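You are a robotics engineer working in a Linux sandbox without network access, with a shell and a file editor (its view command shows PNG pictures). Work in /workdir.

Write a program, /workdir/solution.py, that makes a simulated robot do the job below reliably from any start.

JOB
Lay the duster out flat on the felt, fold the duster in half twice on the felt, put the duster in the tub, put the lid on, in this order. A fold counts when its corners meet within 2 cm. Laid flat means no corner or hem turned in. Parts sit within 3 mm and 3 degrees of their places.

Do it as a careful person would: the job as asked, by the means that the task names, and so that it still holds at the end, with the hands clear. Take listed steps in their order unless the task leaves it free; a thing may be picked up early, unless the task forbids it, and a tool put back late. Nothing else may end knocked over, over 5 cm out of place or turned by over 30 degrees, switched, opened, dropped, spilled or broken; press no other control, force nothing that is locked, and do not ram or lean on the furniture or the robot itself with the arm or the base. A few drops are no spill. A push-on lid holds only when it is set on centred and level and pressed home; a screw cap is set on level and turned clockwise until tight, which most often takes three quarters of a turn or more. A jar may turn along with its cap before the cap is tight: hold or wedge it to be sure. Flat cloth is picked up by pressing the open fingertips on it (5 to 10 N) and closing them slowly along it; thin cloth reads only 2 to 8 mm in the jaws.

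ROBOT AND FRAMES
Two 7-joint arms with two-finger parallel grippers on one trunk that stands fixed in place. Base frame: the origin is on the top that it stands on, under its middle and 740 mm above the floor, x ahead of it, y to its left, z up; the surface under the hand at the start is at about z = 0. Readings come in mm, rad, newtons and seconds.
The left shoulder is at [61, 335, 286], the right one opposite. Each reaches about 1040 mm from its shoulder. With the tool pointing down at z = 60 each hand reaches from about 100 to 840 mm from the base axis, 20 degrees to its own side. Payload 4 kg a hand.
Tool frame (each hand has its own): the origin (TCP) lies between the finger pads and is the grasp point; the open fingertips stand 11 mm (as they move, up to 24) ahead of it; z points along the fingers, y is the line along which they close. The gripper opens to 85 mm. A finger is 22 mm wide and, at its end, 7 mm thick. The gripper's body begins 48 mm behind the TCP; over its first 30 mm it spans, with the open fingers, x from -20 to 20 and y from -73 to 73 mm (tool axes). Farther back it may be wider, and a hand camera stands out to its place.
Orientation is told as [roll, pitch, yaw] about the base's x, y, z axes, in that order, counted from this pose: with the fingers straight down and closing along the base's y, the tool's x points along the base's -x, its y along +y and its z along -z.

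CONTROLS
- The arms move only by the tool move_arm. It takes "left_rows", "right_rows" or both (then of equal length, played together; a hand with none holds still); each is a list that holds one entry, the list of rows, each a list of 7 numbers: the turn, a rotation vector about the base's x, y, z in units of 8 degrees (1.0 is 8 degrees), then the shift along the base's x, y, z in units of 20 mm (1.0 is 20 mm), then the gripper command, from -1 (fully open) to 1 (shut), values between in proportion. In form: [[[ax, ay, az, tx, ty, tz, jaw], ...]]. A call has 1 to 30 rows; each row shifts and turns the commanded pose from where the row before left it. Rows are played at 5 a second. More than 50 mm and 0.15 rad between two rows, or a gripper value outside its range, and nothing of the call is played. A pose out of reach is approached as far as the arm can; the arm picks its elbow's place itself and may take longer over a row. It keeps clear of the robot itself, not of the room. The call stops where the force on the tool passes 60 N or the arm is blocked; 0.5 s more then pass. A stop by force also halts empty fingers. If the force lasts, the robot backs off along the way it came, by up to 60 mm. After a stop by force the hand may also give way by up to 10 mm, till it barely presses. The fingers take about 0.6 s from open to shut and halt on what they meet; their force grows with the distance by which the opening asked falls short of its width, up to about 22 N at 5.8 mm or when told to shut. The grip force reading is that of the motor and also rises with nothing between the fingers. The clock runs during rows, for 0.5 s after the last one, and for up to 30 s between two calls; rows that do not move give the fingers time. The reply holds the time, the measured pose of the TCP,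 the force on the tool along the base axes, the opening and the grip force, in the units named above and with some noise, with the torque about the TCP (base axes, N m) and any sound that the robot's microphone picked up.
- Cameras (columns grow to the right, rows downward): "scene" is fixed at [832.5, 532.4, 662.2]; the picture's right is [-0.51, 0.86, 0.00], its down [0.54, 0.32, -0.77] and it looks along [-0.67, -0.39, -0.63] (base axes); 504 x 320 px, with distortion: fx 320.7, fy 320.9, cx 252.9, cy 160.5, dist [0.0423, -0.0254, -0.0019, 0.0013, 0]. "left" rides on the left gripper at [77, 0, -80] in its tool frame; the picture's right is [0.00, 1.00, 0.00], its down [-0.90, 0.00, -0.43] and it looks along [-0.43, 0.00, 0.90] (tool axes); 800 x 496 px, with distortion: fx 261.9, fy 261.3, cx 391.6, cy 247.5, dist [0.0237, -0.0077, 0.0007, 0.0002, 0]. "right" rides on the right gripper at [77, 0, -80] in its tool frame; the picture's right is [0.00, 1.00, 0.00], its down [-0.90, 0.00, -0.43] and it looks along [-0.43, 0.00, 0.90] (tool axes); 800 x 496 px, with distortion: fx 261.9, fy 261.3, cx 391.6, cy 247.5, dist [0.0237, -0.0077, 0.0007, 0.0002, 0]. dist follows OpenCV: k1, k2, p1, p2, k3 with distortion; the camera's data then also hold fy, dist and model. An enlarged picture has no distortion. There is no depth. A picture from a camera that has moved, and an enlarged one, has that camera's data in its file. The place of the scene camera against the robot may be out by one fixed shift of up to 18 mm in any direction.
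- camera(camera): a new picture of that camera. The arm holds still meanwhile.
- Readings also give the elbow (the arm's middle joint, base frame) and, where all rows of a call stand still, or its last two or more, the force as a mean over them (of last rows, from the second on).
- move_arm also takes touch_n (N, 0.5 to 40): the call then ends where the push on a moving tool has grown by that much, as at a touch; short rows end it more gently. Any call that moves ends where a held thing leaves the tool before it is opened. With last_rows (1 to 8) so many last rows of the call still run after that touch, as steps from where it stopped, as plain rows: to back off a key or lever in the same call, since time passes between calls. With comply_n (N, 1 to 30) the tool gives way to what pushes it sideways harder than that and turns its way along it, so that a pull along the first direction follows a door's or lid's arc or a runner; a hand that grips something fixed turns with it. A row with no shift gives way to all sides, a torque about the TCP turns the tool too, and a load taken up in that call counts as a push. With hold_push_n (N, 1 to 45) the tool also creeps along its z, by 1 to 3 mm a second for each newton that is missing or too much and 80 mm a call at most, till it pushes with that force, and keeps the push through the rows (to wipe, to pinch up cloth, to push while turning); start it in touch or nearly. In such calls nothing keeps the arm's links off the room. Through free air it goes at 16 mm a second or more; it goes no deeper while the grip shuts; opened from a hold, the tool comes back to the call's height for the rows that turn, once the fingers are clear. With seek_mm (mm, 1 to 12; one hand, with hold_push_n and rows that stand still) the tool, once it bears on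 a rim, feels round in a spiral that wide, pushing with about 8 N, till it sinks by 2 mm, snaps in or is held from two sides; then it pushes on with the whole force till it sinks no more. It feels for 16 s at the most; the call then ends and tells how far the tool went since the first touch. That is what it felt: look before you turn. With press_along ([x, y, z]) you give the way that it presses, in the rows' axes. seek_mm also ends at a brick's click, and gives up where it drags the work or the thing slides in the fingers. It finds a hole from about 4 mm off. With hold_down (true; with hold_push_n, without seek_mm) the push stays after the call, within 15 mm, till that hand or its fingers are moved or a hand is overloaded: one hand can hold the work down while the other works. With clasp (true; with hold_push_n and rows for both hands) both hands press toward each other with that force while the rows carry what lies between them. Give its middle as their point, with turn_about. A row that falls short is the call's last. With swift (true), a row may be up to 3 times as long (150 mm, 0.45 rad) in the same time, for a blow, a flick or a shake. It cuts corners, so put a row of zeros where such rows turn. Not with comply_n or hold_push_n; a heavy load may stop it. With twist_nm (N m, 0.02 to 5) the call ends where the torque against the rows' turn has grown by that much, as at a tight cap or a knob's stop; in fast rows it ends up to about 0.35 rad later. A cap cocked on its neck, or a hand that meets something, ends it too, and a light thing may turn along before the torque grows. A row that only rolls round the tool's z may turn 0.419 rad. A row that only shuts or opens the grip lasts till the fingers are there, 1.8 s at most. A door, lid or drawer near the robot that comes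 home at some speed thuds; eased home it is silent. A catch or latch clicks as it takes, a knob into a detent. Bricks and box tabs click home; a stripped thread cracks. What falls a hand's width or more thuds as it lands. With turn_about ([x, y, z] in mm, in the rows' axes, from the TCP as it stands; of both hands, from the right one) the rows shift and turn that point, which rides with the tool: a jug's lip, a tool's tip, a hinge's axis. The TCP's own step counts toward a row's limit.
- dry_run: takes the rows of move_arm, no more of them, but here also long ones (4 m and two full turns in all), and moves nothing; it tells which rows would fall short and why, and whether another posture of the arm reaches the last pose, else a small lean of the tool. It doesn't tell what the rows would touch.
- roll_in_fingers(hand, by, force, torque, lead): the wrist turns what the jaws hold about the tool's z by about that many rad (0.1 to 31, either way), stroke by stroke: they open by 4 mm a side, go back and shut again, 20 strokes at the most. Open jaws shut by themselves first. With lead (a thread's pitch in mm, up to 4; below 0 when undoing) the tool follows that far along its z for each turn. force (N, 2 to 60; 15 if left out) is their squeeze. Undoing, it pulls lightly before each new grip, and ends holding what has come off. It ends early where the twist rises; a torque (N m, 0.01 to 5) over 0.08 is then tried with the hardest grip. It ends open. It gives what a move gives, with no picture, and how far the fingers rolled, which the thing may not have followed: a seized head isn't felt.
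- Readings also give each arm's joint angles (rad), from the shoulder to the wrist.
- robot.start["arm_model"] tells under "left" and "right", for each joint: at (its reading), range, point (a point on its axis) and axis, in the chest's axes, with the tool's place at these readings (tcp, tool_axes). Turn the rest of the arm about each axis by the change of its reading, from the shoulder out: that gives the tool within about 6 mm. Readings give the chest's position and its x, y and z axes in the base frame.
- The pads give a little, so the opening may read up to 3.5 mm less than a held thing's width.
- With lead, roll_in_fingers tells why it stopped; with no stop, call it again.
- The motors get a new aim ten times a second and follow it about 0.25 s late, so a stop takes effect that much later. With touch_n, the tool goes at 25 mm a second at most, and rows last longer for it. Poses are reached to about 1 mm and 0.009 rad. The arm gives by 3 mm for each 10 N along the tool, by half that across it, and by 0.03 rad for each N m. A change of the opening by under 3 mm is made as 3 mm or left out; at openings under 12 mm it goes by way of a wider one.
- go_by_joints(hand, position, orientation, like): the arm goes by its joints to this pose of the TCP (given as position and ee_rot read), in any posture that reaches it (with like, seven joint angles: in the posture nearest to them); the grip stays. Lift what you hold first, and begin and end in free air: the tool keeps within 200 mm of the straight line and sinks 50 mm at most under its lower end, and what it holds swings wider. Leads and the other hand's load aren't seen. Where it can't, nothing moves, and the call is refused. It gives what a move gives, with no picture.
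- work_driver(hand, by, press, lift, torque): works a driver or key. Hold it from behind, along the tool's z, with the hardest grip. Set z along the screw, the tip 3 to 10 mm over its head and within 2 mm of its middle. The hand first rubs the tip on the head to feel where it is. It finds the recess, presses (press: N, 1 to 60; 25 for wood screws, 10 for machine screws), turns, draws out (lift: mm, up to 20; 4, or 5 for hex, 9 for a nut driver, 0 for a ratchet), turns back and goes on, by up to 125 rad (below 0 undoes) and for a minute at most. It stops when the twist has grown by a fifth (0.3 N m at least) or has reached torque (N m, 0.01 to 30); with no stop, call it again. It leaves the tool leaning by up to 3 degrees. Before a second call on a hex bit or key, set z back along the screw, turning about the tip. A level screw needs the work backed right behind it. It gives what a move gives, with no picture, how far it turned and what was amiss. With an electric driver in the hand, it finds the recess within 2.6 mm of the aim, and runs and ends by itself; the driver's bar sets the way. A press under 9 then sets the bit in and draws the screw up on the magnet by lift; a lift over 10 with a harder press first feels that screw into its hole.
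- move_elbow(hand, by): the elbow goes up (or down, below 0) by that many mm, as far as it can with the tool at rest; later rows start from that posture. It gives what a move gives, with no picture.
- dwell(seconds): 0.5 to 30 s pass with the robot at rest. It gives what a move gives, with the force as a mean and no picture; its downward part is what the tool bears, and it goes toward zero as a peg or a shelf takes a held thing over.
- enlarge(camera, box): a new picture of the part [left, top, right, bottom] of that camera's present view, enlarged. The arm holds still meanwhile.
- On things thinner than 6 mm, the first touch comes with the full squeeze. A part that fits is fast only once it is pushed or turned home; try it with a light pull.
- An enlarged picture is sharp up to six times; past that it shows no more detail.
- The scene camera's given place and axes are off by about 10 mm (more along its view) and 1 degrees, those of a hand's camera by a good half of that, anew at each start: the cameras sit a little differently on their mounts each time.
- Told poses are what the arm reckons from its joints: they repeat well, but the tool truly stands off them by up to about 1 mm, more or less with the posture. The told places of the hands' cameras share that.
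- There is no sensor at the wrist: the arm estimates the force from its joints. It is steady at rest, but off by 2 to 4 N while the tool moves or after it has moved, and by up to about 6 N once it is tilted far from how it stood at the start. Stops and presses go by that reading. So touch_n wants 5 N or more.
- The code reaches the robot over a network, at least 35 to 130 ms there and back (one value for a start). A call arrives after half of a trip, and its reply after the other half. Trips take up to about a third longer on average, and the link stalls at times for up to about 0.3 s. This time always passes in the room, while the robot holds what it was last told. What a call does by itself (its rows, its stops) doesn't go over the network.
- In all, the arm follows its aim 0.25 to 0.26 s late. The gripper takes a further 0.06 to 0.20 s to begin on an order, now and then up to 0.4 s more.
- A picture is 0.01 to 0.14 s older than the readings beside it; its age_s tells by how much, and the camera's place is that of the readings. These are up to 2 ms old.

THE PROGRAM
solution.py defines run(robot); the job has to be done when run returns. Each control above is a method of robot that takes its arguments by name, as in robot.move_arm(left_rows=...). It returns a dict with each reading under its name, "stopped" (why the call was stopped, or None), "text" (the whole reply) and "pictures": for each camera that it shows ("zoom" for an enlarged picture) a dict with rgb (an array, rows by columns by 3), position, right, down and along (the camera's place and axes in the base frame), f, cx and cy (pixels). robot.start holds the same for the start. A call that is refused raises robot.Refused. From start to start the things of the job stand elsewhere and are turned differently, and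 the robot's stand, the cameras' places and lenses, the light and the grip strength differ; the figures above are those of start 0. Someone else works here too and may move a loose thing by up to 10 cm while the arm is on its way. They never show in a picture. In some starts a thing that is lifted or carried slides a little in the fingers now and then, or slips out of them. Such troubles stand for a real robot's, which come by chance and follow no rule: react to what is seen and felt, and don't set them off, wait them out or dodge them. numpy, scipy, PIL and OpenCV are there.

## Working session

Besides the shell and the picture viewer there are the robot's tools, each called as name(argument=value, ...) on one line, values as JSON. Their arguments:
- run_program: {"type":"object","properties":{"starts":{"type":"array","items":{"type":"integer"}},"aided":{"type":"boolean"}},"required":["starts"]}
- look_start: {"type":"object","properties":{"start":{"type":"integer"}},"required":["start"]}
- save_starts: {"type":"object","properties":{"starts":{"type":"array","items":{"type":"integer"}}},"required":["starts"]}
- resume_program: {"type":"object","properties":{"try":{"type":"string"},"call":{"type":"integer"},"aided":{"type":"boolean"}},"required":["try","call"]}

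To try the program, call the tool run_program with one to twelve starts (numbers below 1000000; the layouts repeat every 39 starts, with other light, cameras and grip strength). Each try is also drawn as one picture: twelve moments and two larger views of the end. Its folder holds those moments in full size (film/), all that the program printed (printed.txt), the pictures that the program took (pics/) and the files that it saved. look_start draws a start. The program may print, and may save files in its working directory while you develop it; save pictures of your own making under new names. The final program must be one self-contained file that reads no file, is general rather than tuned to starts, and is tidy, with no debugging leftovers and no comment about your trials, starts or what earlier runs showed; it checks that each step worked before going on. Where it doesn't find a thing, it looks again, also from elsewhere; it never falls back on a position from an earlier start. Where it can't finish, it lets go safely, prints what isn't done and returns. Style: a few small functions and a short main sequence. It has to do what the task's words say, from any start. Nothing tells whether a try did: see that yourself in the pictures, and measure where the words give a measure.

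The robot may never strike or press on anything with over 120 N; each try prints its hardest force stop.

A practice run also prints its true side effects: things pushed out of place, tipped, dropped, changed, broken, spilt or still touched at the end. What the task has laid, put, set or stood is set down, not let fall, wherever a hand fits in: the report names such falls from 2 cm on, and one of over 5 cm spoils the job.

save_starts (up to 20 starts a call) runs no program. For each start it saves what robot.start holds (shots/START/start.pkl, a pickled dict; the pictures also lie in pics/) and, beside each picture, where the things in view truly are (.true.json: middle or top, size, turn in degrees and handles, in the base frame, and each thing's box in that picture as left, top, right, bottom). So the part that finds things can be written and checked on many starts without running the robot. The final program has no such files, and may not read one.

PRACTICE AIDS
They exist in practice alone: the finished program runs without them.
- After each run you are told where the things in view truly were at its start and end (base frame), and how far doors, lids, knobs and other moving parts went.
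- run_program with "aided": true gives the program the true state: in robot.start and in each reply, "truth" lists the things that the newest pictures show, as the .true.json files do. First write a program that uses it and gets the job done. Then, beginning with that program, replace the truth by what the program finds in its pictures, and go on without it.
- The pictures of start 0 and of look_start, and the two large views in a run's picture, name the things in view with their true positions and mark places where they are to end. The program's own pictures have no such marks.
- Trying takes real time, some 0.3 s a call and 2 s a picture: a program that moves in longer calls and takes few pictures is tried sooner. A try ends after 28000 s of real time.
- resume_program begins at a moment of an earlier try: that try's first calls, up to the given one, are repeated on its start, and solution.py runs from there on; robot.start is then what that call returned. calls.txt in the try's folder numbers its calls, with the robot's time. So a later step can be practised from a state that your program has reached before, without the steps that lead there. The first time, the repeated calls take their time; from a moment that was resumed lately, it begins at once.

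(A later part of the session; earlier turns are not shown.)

run_program(starts=[80,92,94,104,112,78,83,87,105,110,98,85], aided=true)

```text
start 80: the program ran to its end; ended at 1001 s after 563 calls; force stops 0; side effects: none; picture: runs/132_start80/film.png
truly, at the start (base frame, mm): duster middle [199.0, 77.0, 17.0], its own corners [[311.0, 62.0, 5.0], [261.0, -10.0, 6.0], [125.0, 131.0, 1.0], [252.0, 153.0, 4.0]], 29% lying open; felt top [474.0, 276.0, 0.0], turned 45.0 degrees; duster tub top [768.0, 477.0, 4.0], turned 46.0 degrees; tub middle [768.0, 477.0, 25.0], turned 46.0 degrees; tub lid middle [545.0, 630.0, 17.0], turned -54.0 degrees
truly, at the end (base frame, mm): duster middle [466.0, 272.0, 2.0], its own corners [[298.0, 157.0, 1.0], [384.0, 401.0, 1.0], [636.0, 385.0, 1.0], [573.0, 100.0, 1.0]], 95% lying open; felt top [474.0, 276.0, 0.0], turned 45.0 degrees; duster tub top [768.0, 477.0, 4.0], turned 46.0 degrees; tub middle [768.0, 477.0, 25.0], turned 46.0 degrees; tub lid middle [545.0, 630.0, 17.0], turned -54.0 degrees
[1178]   folded? 297 1 n472 len 148 wid 311 way 17 [9, 284, 10, 288, 278, 293] [(-143, -74), (-133, -72), (145, -73), (151, -68)]
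[1203]   crease n 481 [('r', 3.0, (0.0)), ('l', 4.6, (0.22))] [(-73, -124), (-71, 116), (-67, -131), (-50, 141)]
[1233]   folded? 148 0 n489 len 169 wid 178 way 105 [90, 41, 80, 5, 85, 86] [(0, -59), (14, -61), (85, -49), (89, -50)]
[1408] EXC SystemError('time limit') [('run', 1551), ('fold_and_stow', 1425), ('flatten', 1081), ('tidy', 1053), ('sweep_corners', 1046), ('sweep_out', 1672), ('sweep_out', 1003), ('touch_down', 795), ('follow', 410), ('play', 403), ('g', 1573)]
[1408] end t 1001.4 calls 564 [(0.26), (0.56), (0.83), (0.88), (0.89), (0.84), (0.92), (0.84), (0.95), (0.95), (0.84), (0.73), (0.86), (0.93), (0.87), (0.95), (0.54), (0.96), (0.98), (0.48), (0.27), (0.31), (0.93)]

start 92: the program ran to its end; ended at 397 s after 223 calls; force stops 0; side effects: none; picture: runs/132_start92/film.png
truly, at the start (base frame, mm): duster middle [205.0, 68.0, 17.0], its own corners [[305.0, 94.0, 1.0], [298.0, 15.0, 13.0], [117.0, 94.0, 1.0], [231.0, 167.0, 4.0]], 28% lying open; felt top [474.0, 276.0, 0.0], turned 45.0 degrees; duster tub top [724.0, 377.0, 4.0], turned -41.0 degrees; tub middle [724.0, 377.0, 25.0], turned -41.0 degrees; tub lid middle [499.0, 596.0, 17.0], turned -126.0 degrees
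truly, at the end (base frame, mm): felt top [474.0, 276.0, 0.0], turned 45.0 degrees; tub middle [785.0, 389.0, 25.0], turned -41.0 degrees; tub lid middle [786.0, 389.0, 60.0], turned -131.0 degrees
[73] HITCH 31 there is no way to lay the duster from this hold
[454]   folded? 297 1 n161 len 153 wid 305 way 18 [286, 7, 290, 5, 290, 285] [(-144, -76), (-140, -80), (146, -74), (146, -69)]
[483]   crease n 169 [('r', 3.3, (0.0)), ('l', 5.5, (0.22))] [(-69, -128), (-68, 131), (-67, 133), (-66, -128)]
[521]   folded? 148 1 n177 len 151 wid 152 way 105 [11, 4, 18, 6, 12, 17] [(73, -71), (74, -71), (76, -60), (79, -55)]
[527]   stow plan 2.4 left (451,350,0 y-210 l2) (589,344,30 y-266 l16) (863,388,14 y-266 l23)
[623]   neat? 1 n199 153x150 fill 0.95 out 6 rim -13.2 [8, 5, 8, 4, 5, 11]
The duster lies folded in the tub and the lid is on.
[649] end t 396.6 calls 223 [(0.26), (0.28), (0.46), (0.71), (0.94), (0.94), (0.97), (0.49), (0.25), (0.25)]

start 94: the program ran to its end; ended at 1001 s after 567 calls; force stops 0; side effects: duster is still touched; picture: runs/132_start94/film.png
truly, at the start (base frame, mm): duster middle [154.0, 93.0, 16.0], its own corners [[226.0, 74.0, 1.0], [194.0, 3.0, 13.0], [93.0, 158.0, 1.0], [128.0, 171.0, 3.0]], 26% lying open; felt top [474.0, 276.0, 0.0], turned 45.0 degrees; duster tub top [733.0, 470.0, 4.0], turned 41.0 degrees; tub middle [733.0, 470.0, 25.0], turned 41.0 degrees; tub lid middle [461.0, 622.0, 17.0], turned -101.0 degrees
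truly, at the end (base frame, mm): duster middle [445.0, 290.0, 3.0], its own corners [[617.0, 299.0, 1.0], [540.0, 396.0, 3.0], [342.0, 190.0, 6.0], [419.0, 142.0, 0.0]], 65% lying open; felt top [474.0, 276.0, 0.0], turned 45.0 degrees; duster tub top [733.0, 470.0, 4.0], turned 41.0 degrees; tub middle [733.0, 470.0, 25.0], turned 41.0 degrees; tub lid middle [461.0, 622.0, 17.0], turned -101.0 degrees
[133] HITCH 44 there is no way to lay the duster from this hold
[846] HITCH 308 there is no way to lay the duster from this hold
[1366] HITCH 553 the left hand did not get there: stopped in row 2 (left hand): the held thing left the tool; the commanded pose is now the measured one
[1390] EXC SystemError('time limit') [('run', 1551), ('fold_and_stow', 1425), ('flatten', 1090), ('spread', 958), ('pinch', 1598), ('pinch', 809), ('touch_down', 796), ('feel', 425), ('play', 403), ('g', 1573)]
[1390] end t 1001.1 calls 568 [(0.24), (0.23), (0.29), (0.51), (0.61), (0.59), (0.9), (0.91), (0.94), (0.95), (0.95), (0.94), (0.4), (0.78), (0.92), (0.93), (0.93), (0.39), (0.45), (0.93), (0.95), (0.68), (0.69)]

start 104: the program ran to its end; ended at 475 s after 285 calls; force stops 0; side effects: none; picture: runs/132_start104/film.png
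truly, at the start (base frame, mm): duster middle [182.0, 41.0, 16.0], its own corners [[266.0, 43.0, 1.0], [231.0, -34.0, 5.0], [109.0, 93.0, 1.0], [211.0, 128.0, 1.0]], 25% lying open; felt top [474.0, 276.0, 0.0], turned 45.0 degrees; duster tub top [682.0, 392.0, 4.0], turned 69.0 degrees; tub middle [682.0, 392.0, 25.0], turned 69.0 degrees; tub lid middle [514.0, 621.0, 17.0], turned 74.0 degrees
truly, at the end (base frame, mm): duster middle [699.0, 395.0, 9.0], its own corners [[610.0, 351.0, 5.0], [618.0, 344.0, 6.0], [614.0, 345.0, 10.0], [606.0, 365.0, 5.0]], 25% lying open; felt top [474.0, 276.0, 0.0], turned 45.0 degrees; duster tub top [683.0, 392.0, 4.0], turned 69.0 degrees; tub middle [683.0, 392.0, 25.0], turned 69.0 degrees; tub lid middle [552.0, 561.0, 43.0], turned 74.0 degrees
[377]   folded? 297 1 n138 len 150 wid 305 way 13 [288, 8, 289, 2, 291, 286] [(-147, -73), (-145, -66), (141, -75), (143, -75)]
[410]   crease n 146 [('r', 3.2, (0.0)), ('l', 8.6, (0.22))] [(-82, -118), (-81, -111), (-60, 133), (-49, 139)]
[442]   folded? 148 1 n154 len 150 wid 150 way 104 [12, 7, 28, 21, 12, 24] [(58, -67), (61, -72), (70, -69), (74, -48)]
[445]   stow plan 8.1 left (443,336,0 y-211 l2) (512,283,30 y-247 l1) (756,415,14 y-247 l0)
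[527]   neat? 1 n174 153x155 fill 0.92 out -2 rim -10.9 [11, 6, 22, 15, 9, 24]
Unfinished, the lid is not on: it does not go home.
[665] end t 475.0 calls 285 [(0.23), (0.55), (0.93), (0.93), (0.95), (0.48), (0.24), (0.25)]

start 112: the program ran to its end; ended at 1001 s after 562 calls; force stops 0; side effects: none; picture: runs/132_start112/film.png
truly, at the start (base frame, mm): duster middle [235.0, 52.0, 16.0], its own corners [[336.0, 73.0, 1.0], [312.0, -9.0, 10.0], [144.0, 89.0, 1.0], [276.0, 137.0, 1.0]], 27% lying open; felt top [474.0, 276.0, 0.0], turned 45.0 degrees; duster tub top [693.0, 392.0, 4.0], turned 165.0 degrees; tub middle [693.0, 392.0, 25.0], turned 165.0 degrees; tub lid middle [524.0, 673.0, 17.0], turned 53.0 degrees
truly, at the end (base frame, mm): duster middle [396.0, 279.0, 5.0], its own corners [[348.0, 194.0, 2.0], [348.0, 190.0, 1.0], [339.0, 197.0, 1.0], [336.0, 215.0, 1.0]], 26% lying open; felt top [474.0, 276.0, 0.0], turned 45.0 degrees; duster tub top [693.0, 392.0, 4.0], turned 165.0 degrees; tub middle [693.0, 392.0, 25.0], turned 165.0 degrees; tub lid middle [524.0, 673.0, 17.0], turned 53.0 degrees
[260] HITCH 114 the duster has been moved
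[825]   folded? 297 0 n322 len 148 wid 312 way 12 [7, 287, 9, 291, 286, 293] [(-144, -72), (-142, -65), (143, -73), (149, -66)]
[1168]   TRACK tub 0 lid 0
[1434]   folded? 297 1 n547 len 151 wid 306 way 13 [9, 293, 10, 280, 288, 285] [(-151, -57), (-146, -56), (133, -76), (140, -83)]
[1459]   crease n 557 [('r', 2.9, (0.0)), ('l', 2.9, (0.22))] [(-77, 119), (-72, 130), (-68, -130), (-62, -122)]
[1489] EXC SystemError('time limit') [('run', 1551), ('fold_and_stow', 1415), ('outline', 1604), ('outline', 655), ('look_down', 1600), ('look_down', 630), ('view_from', 597), ('go', 555), ('travel', 531), ('<genexpr>', 531), ('can_follow', 395), ('g', 1573)]
[1489] end t 1000.6 calls 563 [(0.24), (0.7), (0.89), (0.94), (0.91), (0.85), (0.33), (0.44), (0.94), (0.83), (0.97), (0.86), (0.97), (0.98), (0.48), (0.39), (0.49), (0.44), (0.42), (0.19), (0.54), (0.97), (0.97), (0.98), (0.48)]

start 78: the program ran to its end; ended at 1001 s after 540 calls; force stops 0; side effects: none; picture: runs/132_start78/film.png
truly, at the start (base frame, mm): duster middle [-9.0, -154.0, 16.0], its own corners [[81.0, -175.0, 1.0], [29.0, -241.0, 6.0], [-81.0, -88.0, 1.0], [52.0, -79.0, 4.0]], 28% lying open; felt top [262.0, 64.0, 0.0], turned 45.0 degrees; duster tub top [531.0, 183.0, 4.0], turned 128.0 degrees; tub middle [531.0, 183.0, 25.0], turned 128.0 degrees; tub lid middle [313.0, 358.0, 17.0], turned 27.0 degrees
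truly, at the end (base frame, mm): duster middle [261.0, -14.0, 2.0], its own corners [[269.0, -215.0, 1.0], [74.0, -16.0, 5.0], [252.0, 185.0, 4.0], [464.0, -9.0, 4.0]], 95% lying open; felt top [262.0, 64.0, 0.0], turned 45.0 degrees; duster tub top [531.0, 183.0, 4.0], turned 128.0 degrees; tub middle [531.0, 183.0, 25.0], turned 128.0 degrees; tub lid middle [313.0, 358.0, 17.0], turned 27.0 degrees
[865] HITCH 315 a corner does not lie open where it should
[1358] HITCH 514 the left hand did not get there: None
[1391] EXC SystemError('time limit') [('run', 1551), ('fold_and_stow', 1425), ('flatten', 1081), ('tidy', 1053), ('sweep_corners', 1047), ('outline', 1604), ('outline', 655), ('look_down', 1600), ('look_down', 630), ('view_from', 600), ('picture', 587), ('g', 1573)]
[1391] end t 1001.4 calls 541 [(0.26), (0.48), (0.83), (0.86), (0.86), (0.94), (0.94), (0.96), (0.68), (0.96), (0.97), (0.98), (0.98), (0.97), (0.97), (0.37), (0.69), (0.68), (0.47), (0.68), (0.92), (0.92), (0.93), (0.94)]

start 83: the program ran to its end; ended at 1001 s after 508 calls; force stops 0; side effects: none; picture: runs/132_start83/film.png
truly, at the start (base frame, mm): duster middle [-101.0, -161.0, 16.0], its own corners [[-20.0, -154.0, 1.0], [-18.0, -230.0, 16.0], [-194.0, -141.0, 1.0], [-150.0, -82.0, 1.0]], 27% lying open; felt top [262.0, 64.0, 0.0], turned 45.0 degrees; duster tub top [517.0, 169.0, 4.0], turned 37.0 degrees; tub middle [517.0, 169.0, 25.0], turned 37.0 degrees; tub lid middle [263.0, 504.0, 17.0], turned 76.0 degrees
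truly, at the end (base frame, mm): duster middle [268.0, 15.0, 2.0], its own corners [[277.0, -189.0, 3.0], [66.0, 13.0, 1.0], [259.0, 224.0, 1.0], [463.0, 24.0, 8.0]], 95% lying open; felt top [262.0, 64.0, 0.0], turned 45.0 degrees; duster tub top [517.0, 169.0, 4.0], turned 37.0 degrees; tub middle [517.0, 169.0, 25.0], turned 37.0 degrees; tub lid middle [263.0, 504.0, 17.0], turned 76.0 degrees
[183] HITCH 48 the duster slipped out of the fingers
[530]   folded? 297 1 n151 len 150 wid 308 way -168 [3, 283, 7, 280, 281, 281] [(-143, -76), (-141, -70), (139, -78), (140, -76)]
[582] HITCH 161 the pinch missed a layer
[593]   folded? 297 1 n170 len 148 wid 296 way -168 [7, 287, 9, 289, 288, 287] [(-146, -74), (-146, -64), (141, -65), (142, -72)]
[630] HITCH 180 the pinch missed a layer
[638]   folded? 297 1 n189 len 149 wid 296 way -168 [8, 288, 10, 290, 290, 289] [(-145, -67), (-144, -77), (144, -60), (145, -68)]
[676] HITCH 196 the pinch missed a layer
[685]   folded? 297 1 n204 len 149 wid 297 way -168 [8, 287, 11, 291, 290, 288] [(-146, -66), (-144, -77), (142, -60), (145, -68)]
[711]   crease n 210 [('l', 4.8, (0.0)), ('r', 3.2, (0.22))] [(-71, -118), (-64, -117), (-57, 132), (-45, 132)]
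[749]   folded? 148 0 n218 len 152 wid 164 way 75 [5, 19, 44, 35, 20, 32] [(-82, -52), (-73, -70), (-70, -66), (-39, -61)]
[823] HITCH 235 the duster slipped out of the fingers
[951] HITCH 276 the pinch did not hold
[988] HITCH 293 the pinch did not hold
[1212] HITCH 415 a corner does not lie open where it should
[1297] HITCH 461 a corner does not lie open where it should
[1378] EXC SystemError('time limit') [('run', 1551), ('fold_and_stow', 1425), ('flatten', 1081), ('tidy', 1053), ('sweep_corners', 1047), ('outline', 1604), ('outline', 655), ('look_down', 1600), ('look_down', 630), ('view_from', 600), ('picture', 587), ('g', 1573)]
[1378] end t 1000.5 calls 509 [(0.25), (0.39), (0.31), (0.52), (0.94), (0.96), (0.49), (0.48), (0.48), (0.48), (0.26), (0.28), (0.41), (0.44), (0.43), (0.73), (0.94), (0.95), (0.96), (0.96), (0.96), (0.96), (0.95)]

start 87: the program ran to its end; ended at 1001 s after 559 calls; force stops 0; side effects: duster is still touched; picture: runs/132_start87/film.png
truly, at the start (base frame, mm): duster middle [-87.0, -156.0, 17.0], its own corners [[17.0, -188.0, 2.0], [-40.0, -250.0, 10.0], [-147.0, -93.0, 1.0], [-55.0, -49.0, 1.0]], 29% lying open; felt top [262.0, 64.0, 0.0], turned 45.0 degrees; duster tub top [584.0, 226.0, 4.0], turned 48.0 degrees; tub middle [584.0, 226.0, 25.0], turned 48.0 degrees; tub lid middle [325.0, 392.0, 17.0], turned 85.0 degrees
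truly, at the end (base frame, mm): duster middle [281.0, 65.0, 13.0], its own corners [[389.0, 177.0, 30.0], [285.0, -37.0, 23.0], [309.0, -16.0, 60.0], [310.0, 34.0, 16.0]], 38% lying open; felt top [262.0, 64.0, 0.0], turned 45.0 degrees; duster tub top [584.0, 226.0, 4.0], turned 48.0 degrees; tub middle [584.0, 226.0, 25.0], turned 48.0 degrees; tub lid middle [325.0, 395.0, 17.0], turned 84.0 degrees
[91] HITCH 32 no clear way for the right and left arm
[490] HITCH 153 the right hand did not get there: None
[1448] HITCH 540 the right hand did not get there: None
[1492] EXC SystemError('time limit') [('run', 1551), ('fold_and_stow', 1425), ('flatten', 1090), ('spread', 960), ('hang', 830), ('can_follow', 395), ('g', 1573)]
[1492] end t 1000.9 calls 560 [(0.26), (0.27), (0.3), (0.61), (0.93), (0.93), (0.95), (0.44), (0.3), (0.32), (0.35), (0.37), (0.41), (0.59), (0.89), (0.9), (0.95), (0.95), (0.94), (0.94), (0.95), (0.66), (0.97), (0.97), (0.42)]

start 105: the program ran to its end; ended at 1002 s after 553 calls; force stops 0; side effects: none; picture: runs/132_start105/film.png
truly, at the start (base frame, mm): duster middle [-14.0, -195.0, 16.0], its own corners [[66.0, -177.0, 1.0], [72.0, -256.0, 7.0], [-103.0, -170.0, 4.0], [20.0, -107.0, 1.0]], 27% lying open; felt top [262.0, 64.0, 0.0], turned 45.0 degrees; duster tub top [537.0, 230.0, 4.0], turned -124.0 degrees; tub middle [537.0, 230.0, 25.0], turned -124.0 degrees; tub lid middle [329.0, 434.0, 17.0], turned -104.0 degrees
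truly, at the end (base frame, mm): duster middle [294.0, 98.0, 2.0], its own corners [[498.0, 95.0, 1.0], [294.0, 276.0, 2.0], [87.0, 108.0, 4.0], [288.0, -84.0, 1.0]], 94% lying open; felt top [262.0, 64.0, 0.0], turned 45.0 degrees; duster tub top [537.0, 230.0, 4.0], turned -124.0 degrees; tub middle [537.0, 230.0, 25.0], turned -124.0 degrees; tub lid middle [329.0, 434.0, 17.0], turned -104.0 degrees
[114] HITCH 42 there is no way to lay the duster from this hold
[440] HITCH 141 the duster slipped out of the fingers
[688] HITCH 260 the right hand did not get there: None
[831] HITCH 302 the pinch did not hold
[889] HITCH 325 the duster slipped out of the fingers
[1507] EXC SystemError('time limit') [('run', 1551), ('fold_and_stow', 1425), ('flatten', 1081), ('tidy', 1053), ('sweep_corners', 1046), ('sweep_out', 1672), ('sweep_out', 1002), ('hover', 788), ('go', 557), ('make_room', 565), ('travel', 535), ('right_elbows', 448), ('g', 1573)]
[1507] end t 1001.5 calls 554 [(0.24), (0.24), (0.36), (0.49), (0.75), (0.9), (0.94), (0.96), (0.96), (0.96), (0.41), (0.36), (0.39), (0.29), (0.33), (0.61), (0.79), (0.38), (0.35), (0.5), (0.58), (0.94), (0.94), (0.94)]

start 110: the program ran to its end; ended at 1000 s after 582 calls; force stops 0; side effects: duster is still touched; picture: runs/132_start110/film.png
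truly, at the start (base frame, mm): duster middle [-75.0, -179.0, 16.0], its own corners [[3.0, -145.0, 1.0], [17.0, -221.0, 4.0], [-172.0, -174.0, 1.0], [-141.0, -130.0, 1.0]], 26% lying open; felt top [262.0, 64.0, 0.0], turned 45.0 degrees; duster tub top [471.0, 169.0, 4.0], turned 176.0 degrees; tub middle [471.0, 169.0, 25.0], turned 176.0 degrees; tub lid middle [291.0, 409.0, 17.0], turned -156.0 degrees
truly, at the end (base frame, mm): duster middle [92.0, -191.0, 205.0], its own corners [[171.0, -232.0, 319.0], [28.0, -104.0, 306.0], [-51.0, -136.0, 74.0], [198.0, -275.0, 57.0]], 18% lying open; felt top [262.0, 64.0, 0.0], turned 45.0 degrees; duster tub top [471.0, 169.0, 4.0], turned 176.0 degrees; tub middle [471.0, 169.0, 25.0], turned 176.0 degrees; tub lid middle [291.0, 409.0, 17.0], turned -156.0 degrees
[1169] HITCH 500 a corner does not lie open where it should
[1228] HITCH 539 a corner does not lie open where it should
[1331] EXC SystemError('time limit') [('run', 1551), ('fold_and_stow', 1425), ('flatten', 1090), ('spread', 964), ('follow', 410), ('play', 403), ('g', 1573)]
[1331] end t 1000.1 calls 583 [(0.24), (0.28), (0.69), (0.51), (0.63), (0.94), (0.94), (0.95), (0.93), (0.92), (0.95), (0.97), (0.97), (0.95), (0.95), (0.95), (0.94), (0.95), (0.95), (0.93), (0.96), (0.97), (0.97), (0.96), (0.96), (0.91)]

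start 98: the program ran to its end; ended at 567 s after 333 calls; force stops 0; side effects: none; picture: runs/132_start98/film.png
truly, at the start (base frame, mm): duster middle [150.0, -48.0, 16.0], its own corners [[227.0, -60.0, 1.0], [183.0, -131.0, 3.0], [115.0, 4.0, 1.0], [189.0, 35.0, 2.0]], 25% lying open; felt top [403.0, 205.0, 0.0], turned 45.0 degrees; duster tub top [648.0, 342.0, 4.0], turned 53.0 degrees; tub middle [648.0, 342.0, 25.0], turned 53.0 degrees; tub lid middle [413.0, 512.0, 17.0], turned 80.0 degrees
truly, at the end (base frame, mm): felt top [403.0, 205.0, 0.0], turned 45.0 degrees; tub middle [648.0, 341.0, 25.0], turned 53.0 degrees; tub lid middle [648.0, 341.0, 60.0], turned 53.0 degrees
[315] HITCH 117 the pinch did not hold
[633]   folded? 297 1 n239 len 151 wid 308 way -167 [22, 271, 4, 291, 288, 274] [(-151, -64), (-148, -63), (123, -70), (139, -85)]
[663]   crease n 248 [('l', 3.7, (0.0)), ('r', 2.3, (0.22))] [(-70, -131), (-69, 128), (-69, 129), (-57, -115)]
[697]   folded? 148 1 n256 len 156 wid 155 way 104 [15, 10, 11, 6, 15, 10] [(-74, -73), (-72, -58), (-70, -69), (-63, -62)]
[700]   stow plan 11.3 left (283,215,0 y-121 l34) (447,348,30 y-263 l10) (724,359,14 y-263 l0)
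[703] HITCH 262 the duster has been moved
[713]   folded? 148 1 n272 len 156 wid 155 way 104 [15, 10, 11, 6, 15, 10] [(-74, -73), (-72, -58), (-70, -69), (-63, -62)]
[716]   stow plan 11.3 left (282,215,0 y-121 l34) (447,348,30 y-263 l10) (723,360,14 y-263 l0)
[720] HITCH 278 the duster has been moved
[728]   folded? 148 1 n288 len 156 wid 154 way 104 [15, 10, 11, 6, 15, 10] [(-74, -73), (-72, -58), (-70, -68), (-63, -62)]
[731]   stow plan 11.3 left (283,215,0 y-121 l34) (447,349,30 y-263 l10) (723,360,14 y-263 l0)
[808]   neat? 1 n307 151x148 fill 0.91 out 3 rim -4.7 [8, 14, 10, 5, 14, 7]
The duster lies folded in the tub and the lid is on.
[836] end t 566.9 calls 333 [(0.23), (0.58), (0.92), (0.92), (0.95), (0.94), (0.68), (0.69), (0.97), (0.98), (0.49), (0.26), (0.26), (0.26), (0.23)]

start 85: the program ran to its end; ended at 1003 s after 690 calls; force stops 0; side effects: duster on the floor; picture: runs/132_start85/film.png
truly, at the start (base frame, mm): duster middle [235.0, 132.0, 16.0], its own corners [[339.0, 106.0, 1.0], [279.0, 41.0, 8.0], [152.0, 203.0, 1.0], [282.0, 224.0, 1.0]], 27% lying open; felt top [544.0, 347.0, 0.0], turned 45.0 degrees; duster tub top [744.0, 489.0, 4.0], turned 54.0 degrees; tub middle [744.0, 489.0, 25.0], turned 54.0 degrees; tub lid middle [565.0, 681.0, 17.0], turned -139.0 degrees
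truly, at the end (base frame, mm): duster middle [289.0, -214.0, -726.0], its own corners [[233.0, -86.0, -739.0], [342.0, -263.0, -734.0], [186.0, -309.0, -732.0], [335.0, -126.0, -725.0]], 26% lying open; felt top [544.0, 347.0, 0.0], turned 45.0 degrees; duster tub top [750.0, 494.0, 4.0], turned 55.0 degrees; tub middle [750.0, 494.0, 25.0], turned 55.0 degrees; tub lid middle [566.0, 683.0, 17.0], turned -138.0 degrees
[94] HITCH 30 there is no way to lay the duster from this hold
[989] HITCH 378 the duster has been moved
[1004] HITCH 389 the duster has been moved
[1144] HITCH 478 the duster is not to be seen
[1193] HITCH 540 the duster is not to be seen
[1224] HITCH 573 the duster is not to be seen
[1256] HITCH 606 the duster is not to be seen
[1289] HITCH 640 the duster is not to be seen
[1324] HITCH 673 the duster is not to be seen
[1339] EXC SystemError('time limit') [('run', 1551), ('fold_and_stow', 1425), ('flatten', 1079), ('outline', 1604), ('outline', 655), ('look_down', 1600), ('look_down', 630), ('view_from', 600), ('picture', 587), ('g', 1573)]
[1339] end t 1003.0 calls 691 [(0.25), (0.26), (0.33), (0.46), (0.66), (0.89), (0.92), (0.95), (0.94), (0.94), (0.97), (0.97), (0.95), (0.97), (0.95), (0.97), (0.97), (0.97), (0.93)]
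```

```bash
cd /workdir && wc -l src/*.py && ls dev && ls | head -50
```

```text
   65 src/a_head.py
  202 src/b_vision.py
  201 src/c_motion.py
  228 src/d_bench.py
  400 src/e_cloth.py
  208 src/f_fold.py
  251 src/f_tub.py
  146 src/z_dev.py
 1701 total
__pycache__
both.py
build.sh
chain.py
col.py
common.py
crn.py
crn2.py
cs.py
e1.py
e10.py
e11.py
e12.py
e13.py
e14.py
e15.py
e16.py
e16f.py
e17.py
e17f.py
e18.py
e19.py
e2.py
e20.py
e20f.py
e3.py
e4.py
e5.py
e6.py
e7.py
e8.py
e9.py
enh.py
fa.py
fe.py
fv.py
g1.py
g10.py
g2.py
g3.py
g4.py
g5.py
g6.py
g7.py
g8.py
g9.py
h11.py
hc.py
held.py
hq.py
k.py
last.sh
lg.sh
lib.py
mast.py
mock.py
mont.py
multi.py
o.sh
p.sh
plan.py
r1.py
r2.py
r3.py
rec.py
rect.py
res.sh
resume.py
s1.py
see.sh
sheet.py
t1.py
t2.py
t3.py
t3_.py
t4.py
t4_.py
t5_.py
tk.py
v.sh
x.py
x1.py
x2.py
x3.py
x4.py
x5.py
x6.py
x7.py
y1.py
y2.py
y3.py
y4.py
y5.py
z1.py
dev
pics
runs
shots
solution.py
src
src_080
src_096
src_097
src_098
src_108
src_121
src_131
start0
view
```

```bash
cd /workdir && cat src/a_head.py src/b_vision.py
```

```text
"""Spread the duster on the felt, fold it twice, put it in the tub and put the lid on.

Places and directions on the table are complex numbers (x + iy, mm, base frame); angles are in rad.
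"""
from collections import namedtuple
from contextlib import suppress
from itertools import permutations, product

import cv2
import numpy as np
from scipy.ndimage import gaussian_filter1d, maximum_filter1d
from scipy.optimize import least_squares
from scipy.spatial.transform import Rotation

Square = namedtuple('Square', 'at axis side')
Kind = namedtuple('Kind', 'name side top edge_colour')  # edge_colour: RGB mix that rises on leaving it
Pose = namedtuple('Pose', 'at z yaw lean')  # of the shut fingertips; lean points the way they slant
Grip = namedtuple('Grip', 'at inward')  # middle between the open fingers; the line they close along
Corner = namedtuple('Corner', 'at inward angle blunt index')
Lay = namedtuple('Lay', 'length run behind spots')  # what hangs; how far it is drawn; hands to its middle; (cost, middle, way)s
Move = namedtuple('Move', 'grips ahead lay')  # ahead points from the cloth to the side that it is held by

FELT = Kind('felt', 420, 0, (1, 0, -1))
TUB = Kind('tub', 190, 50, (0, 0, -1))
FULL_TUB = TUB._replace(name='tub with the duster')
LID = Kind('lid', 192, 10, (2, -2, 0))
SEATED_LID = LID._replace(top=53)
DUSTER_SIDE = 297
FELT_TO_WALL = 540
PATIENCE = 2400  # seconds for the work on the duster
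QUARTERS = 1j ** np.arange(4)

HANDS = ('left', 'right')
OTHER = {'left': 'right', 'right': 'left'}
SHOULDER = {'left': 61 + 335j, 'right': 61 - 335j}
SHOULDER_Z, UPPER_ARM, FOREARM, WRIST_TO_TIP, TCP_TO_TIP, OPEN = 286, 421, 314, 333, 24, 85
MAST = -12 + 0j


class Hitch(Exception):
    """A step went wrong in a way that another try may mend."""


def unit(v):
    return v / abs(v)


def along(v, direction):
    return (v * np.conj(direction)).real


def xyz(at, z):
    return np.stack(np.broadcast_arrays(np.real(at), np.imag(at), z), -1).astype(float)


def grid(centre, half, step, axis=1):
    line = np.arange(-half, half + step / 2, step)
    return centre + axis * (line[None, :] + 1j * line[:, None])


def outside(square, points):
    """How far the points lie outside the square; below zero inside it."""
    local = (points - square.at) / square.axis
    return np.maximum(abs(local.real), abs(local.imag)) - square.side / 2


# ---------------------------------------------------------------- pictures

class View:
    """A picture with its camera's geometry; `mount` corrects the camera's told place and axes."""

    def __init__(self, picture, mount=np.zeros(6)):
        self.picture, self.mount = picture, mount
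        self.rgb = np.asarray(picture['rgb'], np.float32)
        self.red, self.blue, self.light = tones(self.rgb)
        self.wood = (abs(self.red) < 0.08) & (abs(self.blue) < 0.1) & (self.light > -0.35)
        self.warm = (self.red > -0.13) & (self.red < 0.15) & (self.light > -1.6)

    def frame(self, mount):
        told = np.array([self.picture[k] for k in ('right', 'down', 'along')], float)
        axes = Rotation.from_rotvec(mount[3:] / 1000).as_matrix() @ told
        return np.array(self.picture['position']) + mount[:3] @ told, axes

    def rays(self, points, z):
        place, axes = self.frame(self.mount)
        return (xyz(points, z) - place) @ axes.T

    def landing(self, rays, z, mount):
        place, axes = self.frame(mount)
        ways = rays @ axes
        hits = place + ways * ((z - place[2]) / ways[:, 2])[:, None]
        return hits[:, 0] + 1j * hits[:, 1]

    def read(self, image, points, z):
        """The image's values at these points of the level plane z; zero where they are not in view."""
        lens, rays = self.picture, self.rays(points, z)
        x, y = (rays[..., i] / np.maximum(rays[..., 2], 1) for i in (0, 1))
        k1, k2, p1, p2 = lens.get('dist', np.zeros(5))[:4]
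        r2 = x * x + y * y
        radial = 1 + k1 * r2 + k2 * r2 * r2
        u = lens['cx'] + lens['f'] * (x * radial + 2 * p1 * x * y + p2 * (r2 + 2 * x * x))
        v = lens['cy'] + lens.get('fy', lens['f']) * (y * radial + 2 * p2 * x * y + p1 * (r2 + 2 * y * y))
        u[r2 > 3.5] = -9
        return cv2.remap(np.float32(image), np.float32(u), np.float32(v), cv2.INTER_LINEAR)

    def shows(self, kind):
        """Which pixels have that thing's colour."""
        if kind.name == 'lid':
            return self.red < -0.35
        grey = (abs(self.red + 0.19) < 0.08) & (abs(self.blue - 0.36) < 0.14)
        if kind is FELT:
            return grey & (abs(self.light + 0.5) < 0.4)
        return grey & (self.light > 0) | (kind is FULL_TUB) & self.warm & (self.blue < -0.16)


def tones(rgb):
    """Log redness, blueness and lightness of each pixel, counted from those of the wooden top."""
    log = np.log(cv2.GaussianBlur(rgb, (0, 0), 0.7) + 4)
    tone = np.dstack([log[..., 0] - log[..., 1], log[..., 2] - log[..., 1], log[..., 1]])
    sample, wood = tone[::4, ::4].reshape(-1, 3), np.array([0.19, -0.37, 5.1])
    for spread in (0.15, 0.1, 0.07):
        like = sample[(abs(sample - wood) < [spread, spread, 0.4]).all(1)]
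        if len(like) > 100:
            wood = np.median(like, 0)
    return np.moveaxis(tone - wood.astype(np.float32), -1, 0)


def search(views, kind, around, radius):
    """The square of that kind that fits the views best, to some mm, or None."""
    step = 6
    points = grid(around, radius + kind.side * 0.7, step)
    votes = sum(view.read(view.shows(kind) - (1.0 * view.wood if kind is FELT else 0.5 * ~view.shows(kind)), points, kind.top)
                for view in views)
    size, box = len(points), round(kind.side / step) | 1
    middle, found = (size - 1) / 2, []
    for degrees in range(0, 90, 2):
        turned = cv2.warpAffine(votes, cv2.getRotationMatrix2D((middle, middle), degrees, 1), (size, size))
        inner, outer = (cv2.boxFilter(turned, -1, (n, n), normalize=False, borderType=cv2.BORDER_CONSTANT)
                        for n in (box, box + 8))
        _, score, _, (col, row) = cv2.minMaxLoc(2 * inner - outer)
        axis = np.exp(1j * np.radians(degrees))
        found.append((score, Square(around + axis * step * complex(col - middle, row - middle), axis, kind.side)))
    score, square = max(found, key=lambda entry: entry[0])
    return square if score > 0.3 * box * box else None


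def edge_rays(view, kind, square, span):
    """Camera rays to the colour edges near the square's sides, and the side that each belongs to."""
    offsets = np.arange(-span - 2, span + 2.1, 0.5)
    sides = np.repeat(QUARTERS, 40)
    feet = square.side * (0.5 + 1j * np.tile(np.linspace(-0.46, 0.46, 40), 4))
    points = square.at + square.axis * sides[:, None] * (feet[:, None] + offsets)
    profile = view.read(view.rgb @ np.float32(kind.edge_colour), points, kind.top)
    in_view = view.read(view.light > -1.2, points, kind.top)[:, :len(offsets) // 2 + 4].min(1) > 0.9
    slope = gaussian_filter1d(profile, 1.5, axis=1, order=1)
    rows, peak = np.arange(len(feet)), slope[:, 3:-3].argmax(1) + 3
    before, top, after = (slope[rows, peak + k] for k in (-1, 0, 1))
    shift = 0.5 * np.clip((before - after) / np.minimum(2 * (before - 2 * top + after), -1e-6), -1, 1)
    good = in_view & (top > 3)
    return view.rays(points[rows, peak] + square.axis * sides * shift, kind.top)[good], sides[good]


def refine(views, kind, square, calibrate=False):
    """Fits the square to its edges: with its apparent size, or else with the camera's mount. None if unseen."""
    for span in (16, 7, 3):
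        edges = [edge_rays(view, kind, square, span) for view in views]

        def misses(x):
            mount = x[3:] if calibrate else views[0].mount
            side = kind.side if calibrate else x[3]
            gaps = [along(view.landing(rays, kind.top, mount) - complex(*x[:2]), sides * np.exp(1j * x[2])) - side / 2
                    for view, (rays, sides) in zip(views, edges)]
            softened = np.arcsinh(np.concatenate(gaps) * 9 / span) * span / 9
            return np.r_[softened, x[3:] / 8 if calibrate else (side - kind.side) / 20]

        start = [square.at.real, square.at.imag, np.angle(square.axis), *(views[0].mount if calibrate else [square.side])]
        fit = least_squares(misses, start, x_scale='jac')
        square = Square(complex(*fit.x[:2]), np.exp(1j * fit.x[2]), kind.side if calibrate else fit.x[3])
        for view in views if calibrate else ():
            view.mount = fit.x[3:]
    return square if (abs(fit.fun) < 0.6).sum() > 50 * len(views) else None


def locate(view, kind, around, radius):
    """The square of that kind near that place, as exactly as the view shows it, or None."""
    rough = search([view], kind, around, radius)
    return rough and (refine([view], kind, rough) or rough)


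def strayed(view, kind, square):
    """Whether the view shows much of that thing beside the place where it should be."""
    points = grid(square.at, kind.side / 2 + 100, 5, square.axis)
    seen = view.read(view.shows(kind), points, 0) * view.read(view.shows(kind), points, kind.top)
    return seen[outside(square, points) > 12].sum() * 5 ** 2 > 1000


def duster_ring(views, around, radius, step, felt, tub):
    """The duster's outline on the table as points 2 mm apart, anticlockwise, or None."""
    points = grid(around, radius, step)
    limit = np.where(outside(felt, points) < -3 * step, 0.03, -0.16)
    mask = np.zeros(points.shape, bool)
    for view in views:
        mask |= (view.read(view.blue, points, 2) < limit) & (view.read(view.warm, points, 2) > 0.5)
    if tub:
        mask &= outside(tub, points) > 0
    mask = cv2.morphologyEx(np.uint8(mask), cv2.MORPH_OPEN, np.ones((2, 2) if step > 3 else (3, 3)))
    contours = cv2.findContours(mask, cv2.RETR_EXTERNAL, cv2.CHAIN_APPROX_NONE)[0]
    contour = max(contours, key=cv2.contourArea, default=None)
    if contour is None or cv2.contourArea(contour) * step ** 2 < 3000:
        return None
    ring = gaussian_filter1d(points[contour[:, 0, 1], contour[:, 0, 0]], 1, mode='wrap')
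    ring = ring if area(ring) > 0 else ring[::-1]
    way = np.cumsum(abs(ring - np.roll(ring, 1)))
    return np.interp(np.arange(0, way[-1], 2), way, ring, period=way[-1])


def area(ring):
    return (np.conj(ring) * np.roll(ring, -1)).imag.sum() / 2


def corners_of(ring):
    """The outline's jutting corners in their order; blunt is how much of the tip is missing."""
    turn = np.angle((np.roll(ring, -12) - ring) / (ring - np.roll(ring, 12)))
    corners = []
    for index in np.flatnonzero((turn > 0.5) & (turn == maximum_filter1d(turn, 19, mode='wrap'))):
        near = np.roll(ring, -index)
        before, after = near[-13:-5].mean(), near[6:14].mean()
        back, forth = unit(near[-23:-15].mean() - before), unit(near[16:24].mean() - after)
        angle = np.angle(back / forth) % (2 * np.pi)
        if 0.2 < angle < 2.7:
            inward = unit(back + forth)
            tip = min(near[np.arange(-8, 9)], key=lambda point: along(point, inward))
            corners.append(Corner(tip, inward, angle, along(tip - crossing(before, back, after, forth), inward), index))
    return corners


def sides_of(ring, corners):
    """(corner, next corner, how far the outline between them strays from straight) all round."""
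    for a, b in zip(corners, corners[1:] + corners[:1]):
        if a is not b:
            points = np.roll(ring, -a.index)[:(b.index - a.index) % len(ring)]
            yield a, b, abs(along(points - a.at, 1j * unit(b.at - a.at))).max()


def quad_of(ring):
    """Where the lines along the four sides of a roughly oblong outline meet, anticlockwise, a longest side first."""
    box = cv2.boxPoints(cv2.minAreaRect(np.float32(np.c_[ring.real, ring.imag]))) @ [1, 1j]
    ends = sorted(np.argmin(abs(ring - corner)) for corner in box)
    lines = []
    for first, last in zip(ends, ends[1:] + [ends[0] + len(ring)]):
        stretch = np.take(ring, np.linspace(first, last + 1, 40).astype(int), mode='wrap')
        lines.append((stretch[5:20].mean(), stretch[20:35].mean() - stretch[5:20].mean()))
    quad = np.array([crossing(*lines[k - 1], *lines[k]) for k in range(4)])
    return np.roll(quad, -np.argmax(abs(np.roll(quad, -1) - quad)))


def crossing(point, way, other_point, other_way):
    return point + way * along(other_point - point, 1j * other_way) / (along(way, 1j * other_way) or 1e-9)


def still_there(view, ring, near, slack):
    """Whether the duster's outline near that place is still where the ring has it."""
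    outward = -1j * unit(np.roll(ring, -3) - np.roll(ring, 3))
    points = (ring + outward * np.array([[-slack], [slack]]))[:, abs(ring - near) < 170]
    inner, outer = view.read(view.blue < -0.16, points, 2) > 0.5
    clear = view.read(view.light > -1, points, 2).min(0) > 0.9
    return ((~inner | outer) & clear).sum() <= 0.3 * clear.sum() + 2
```

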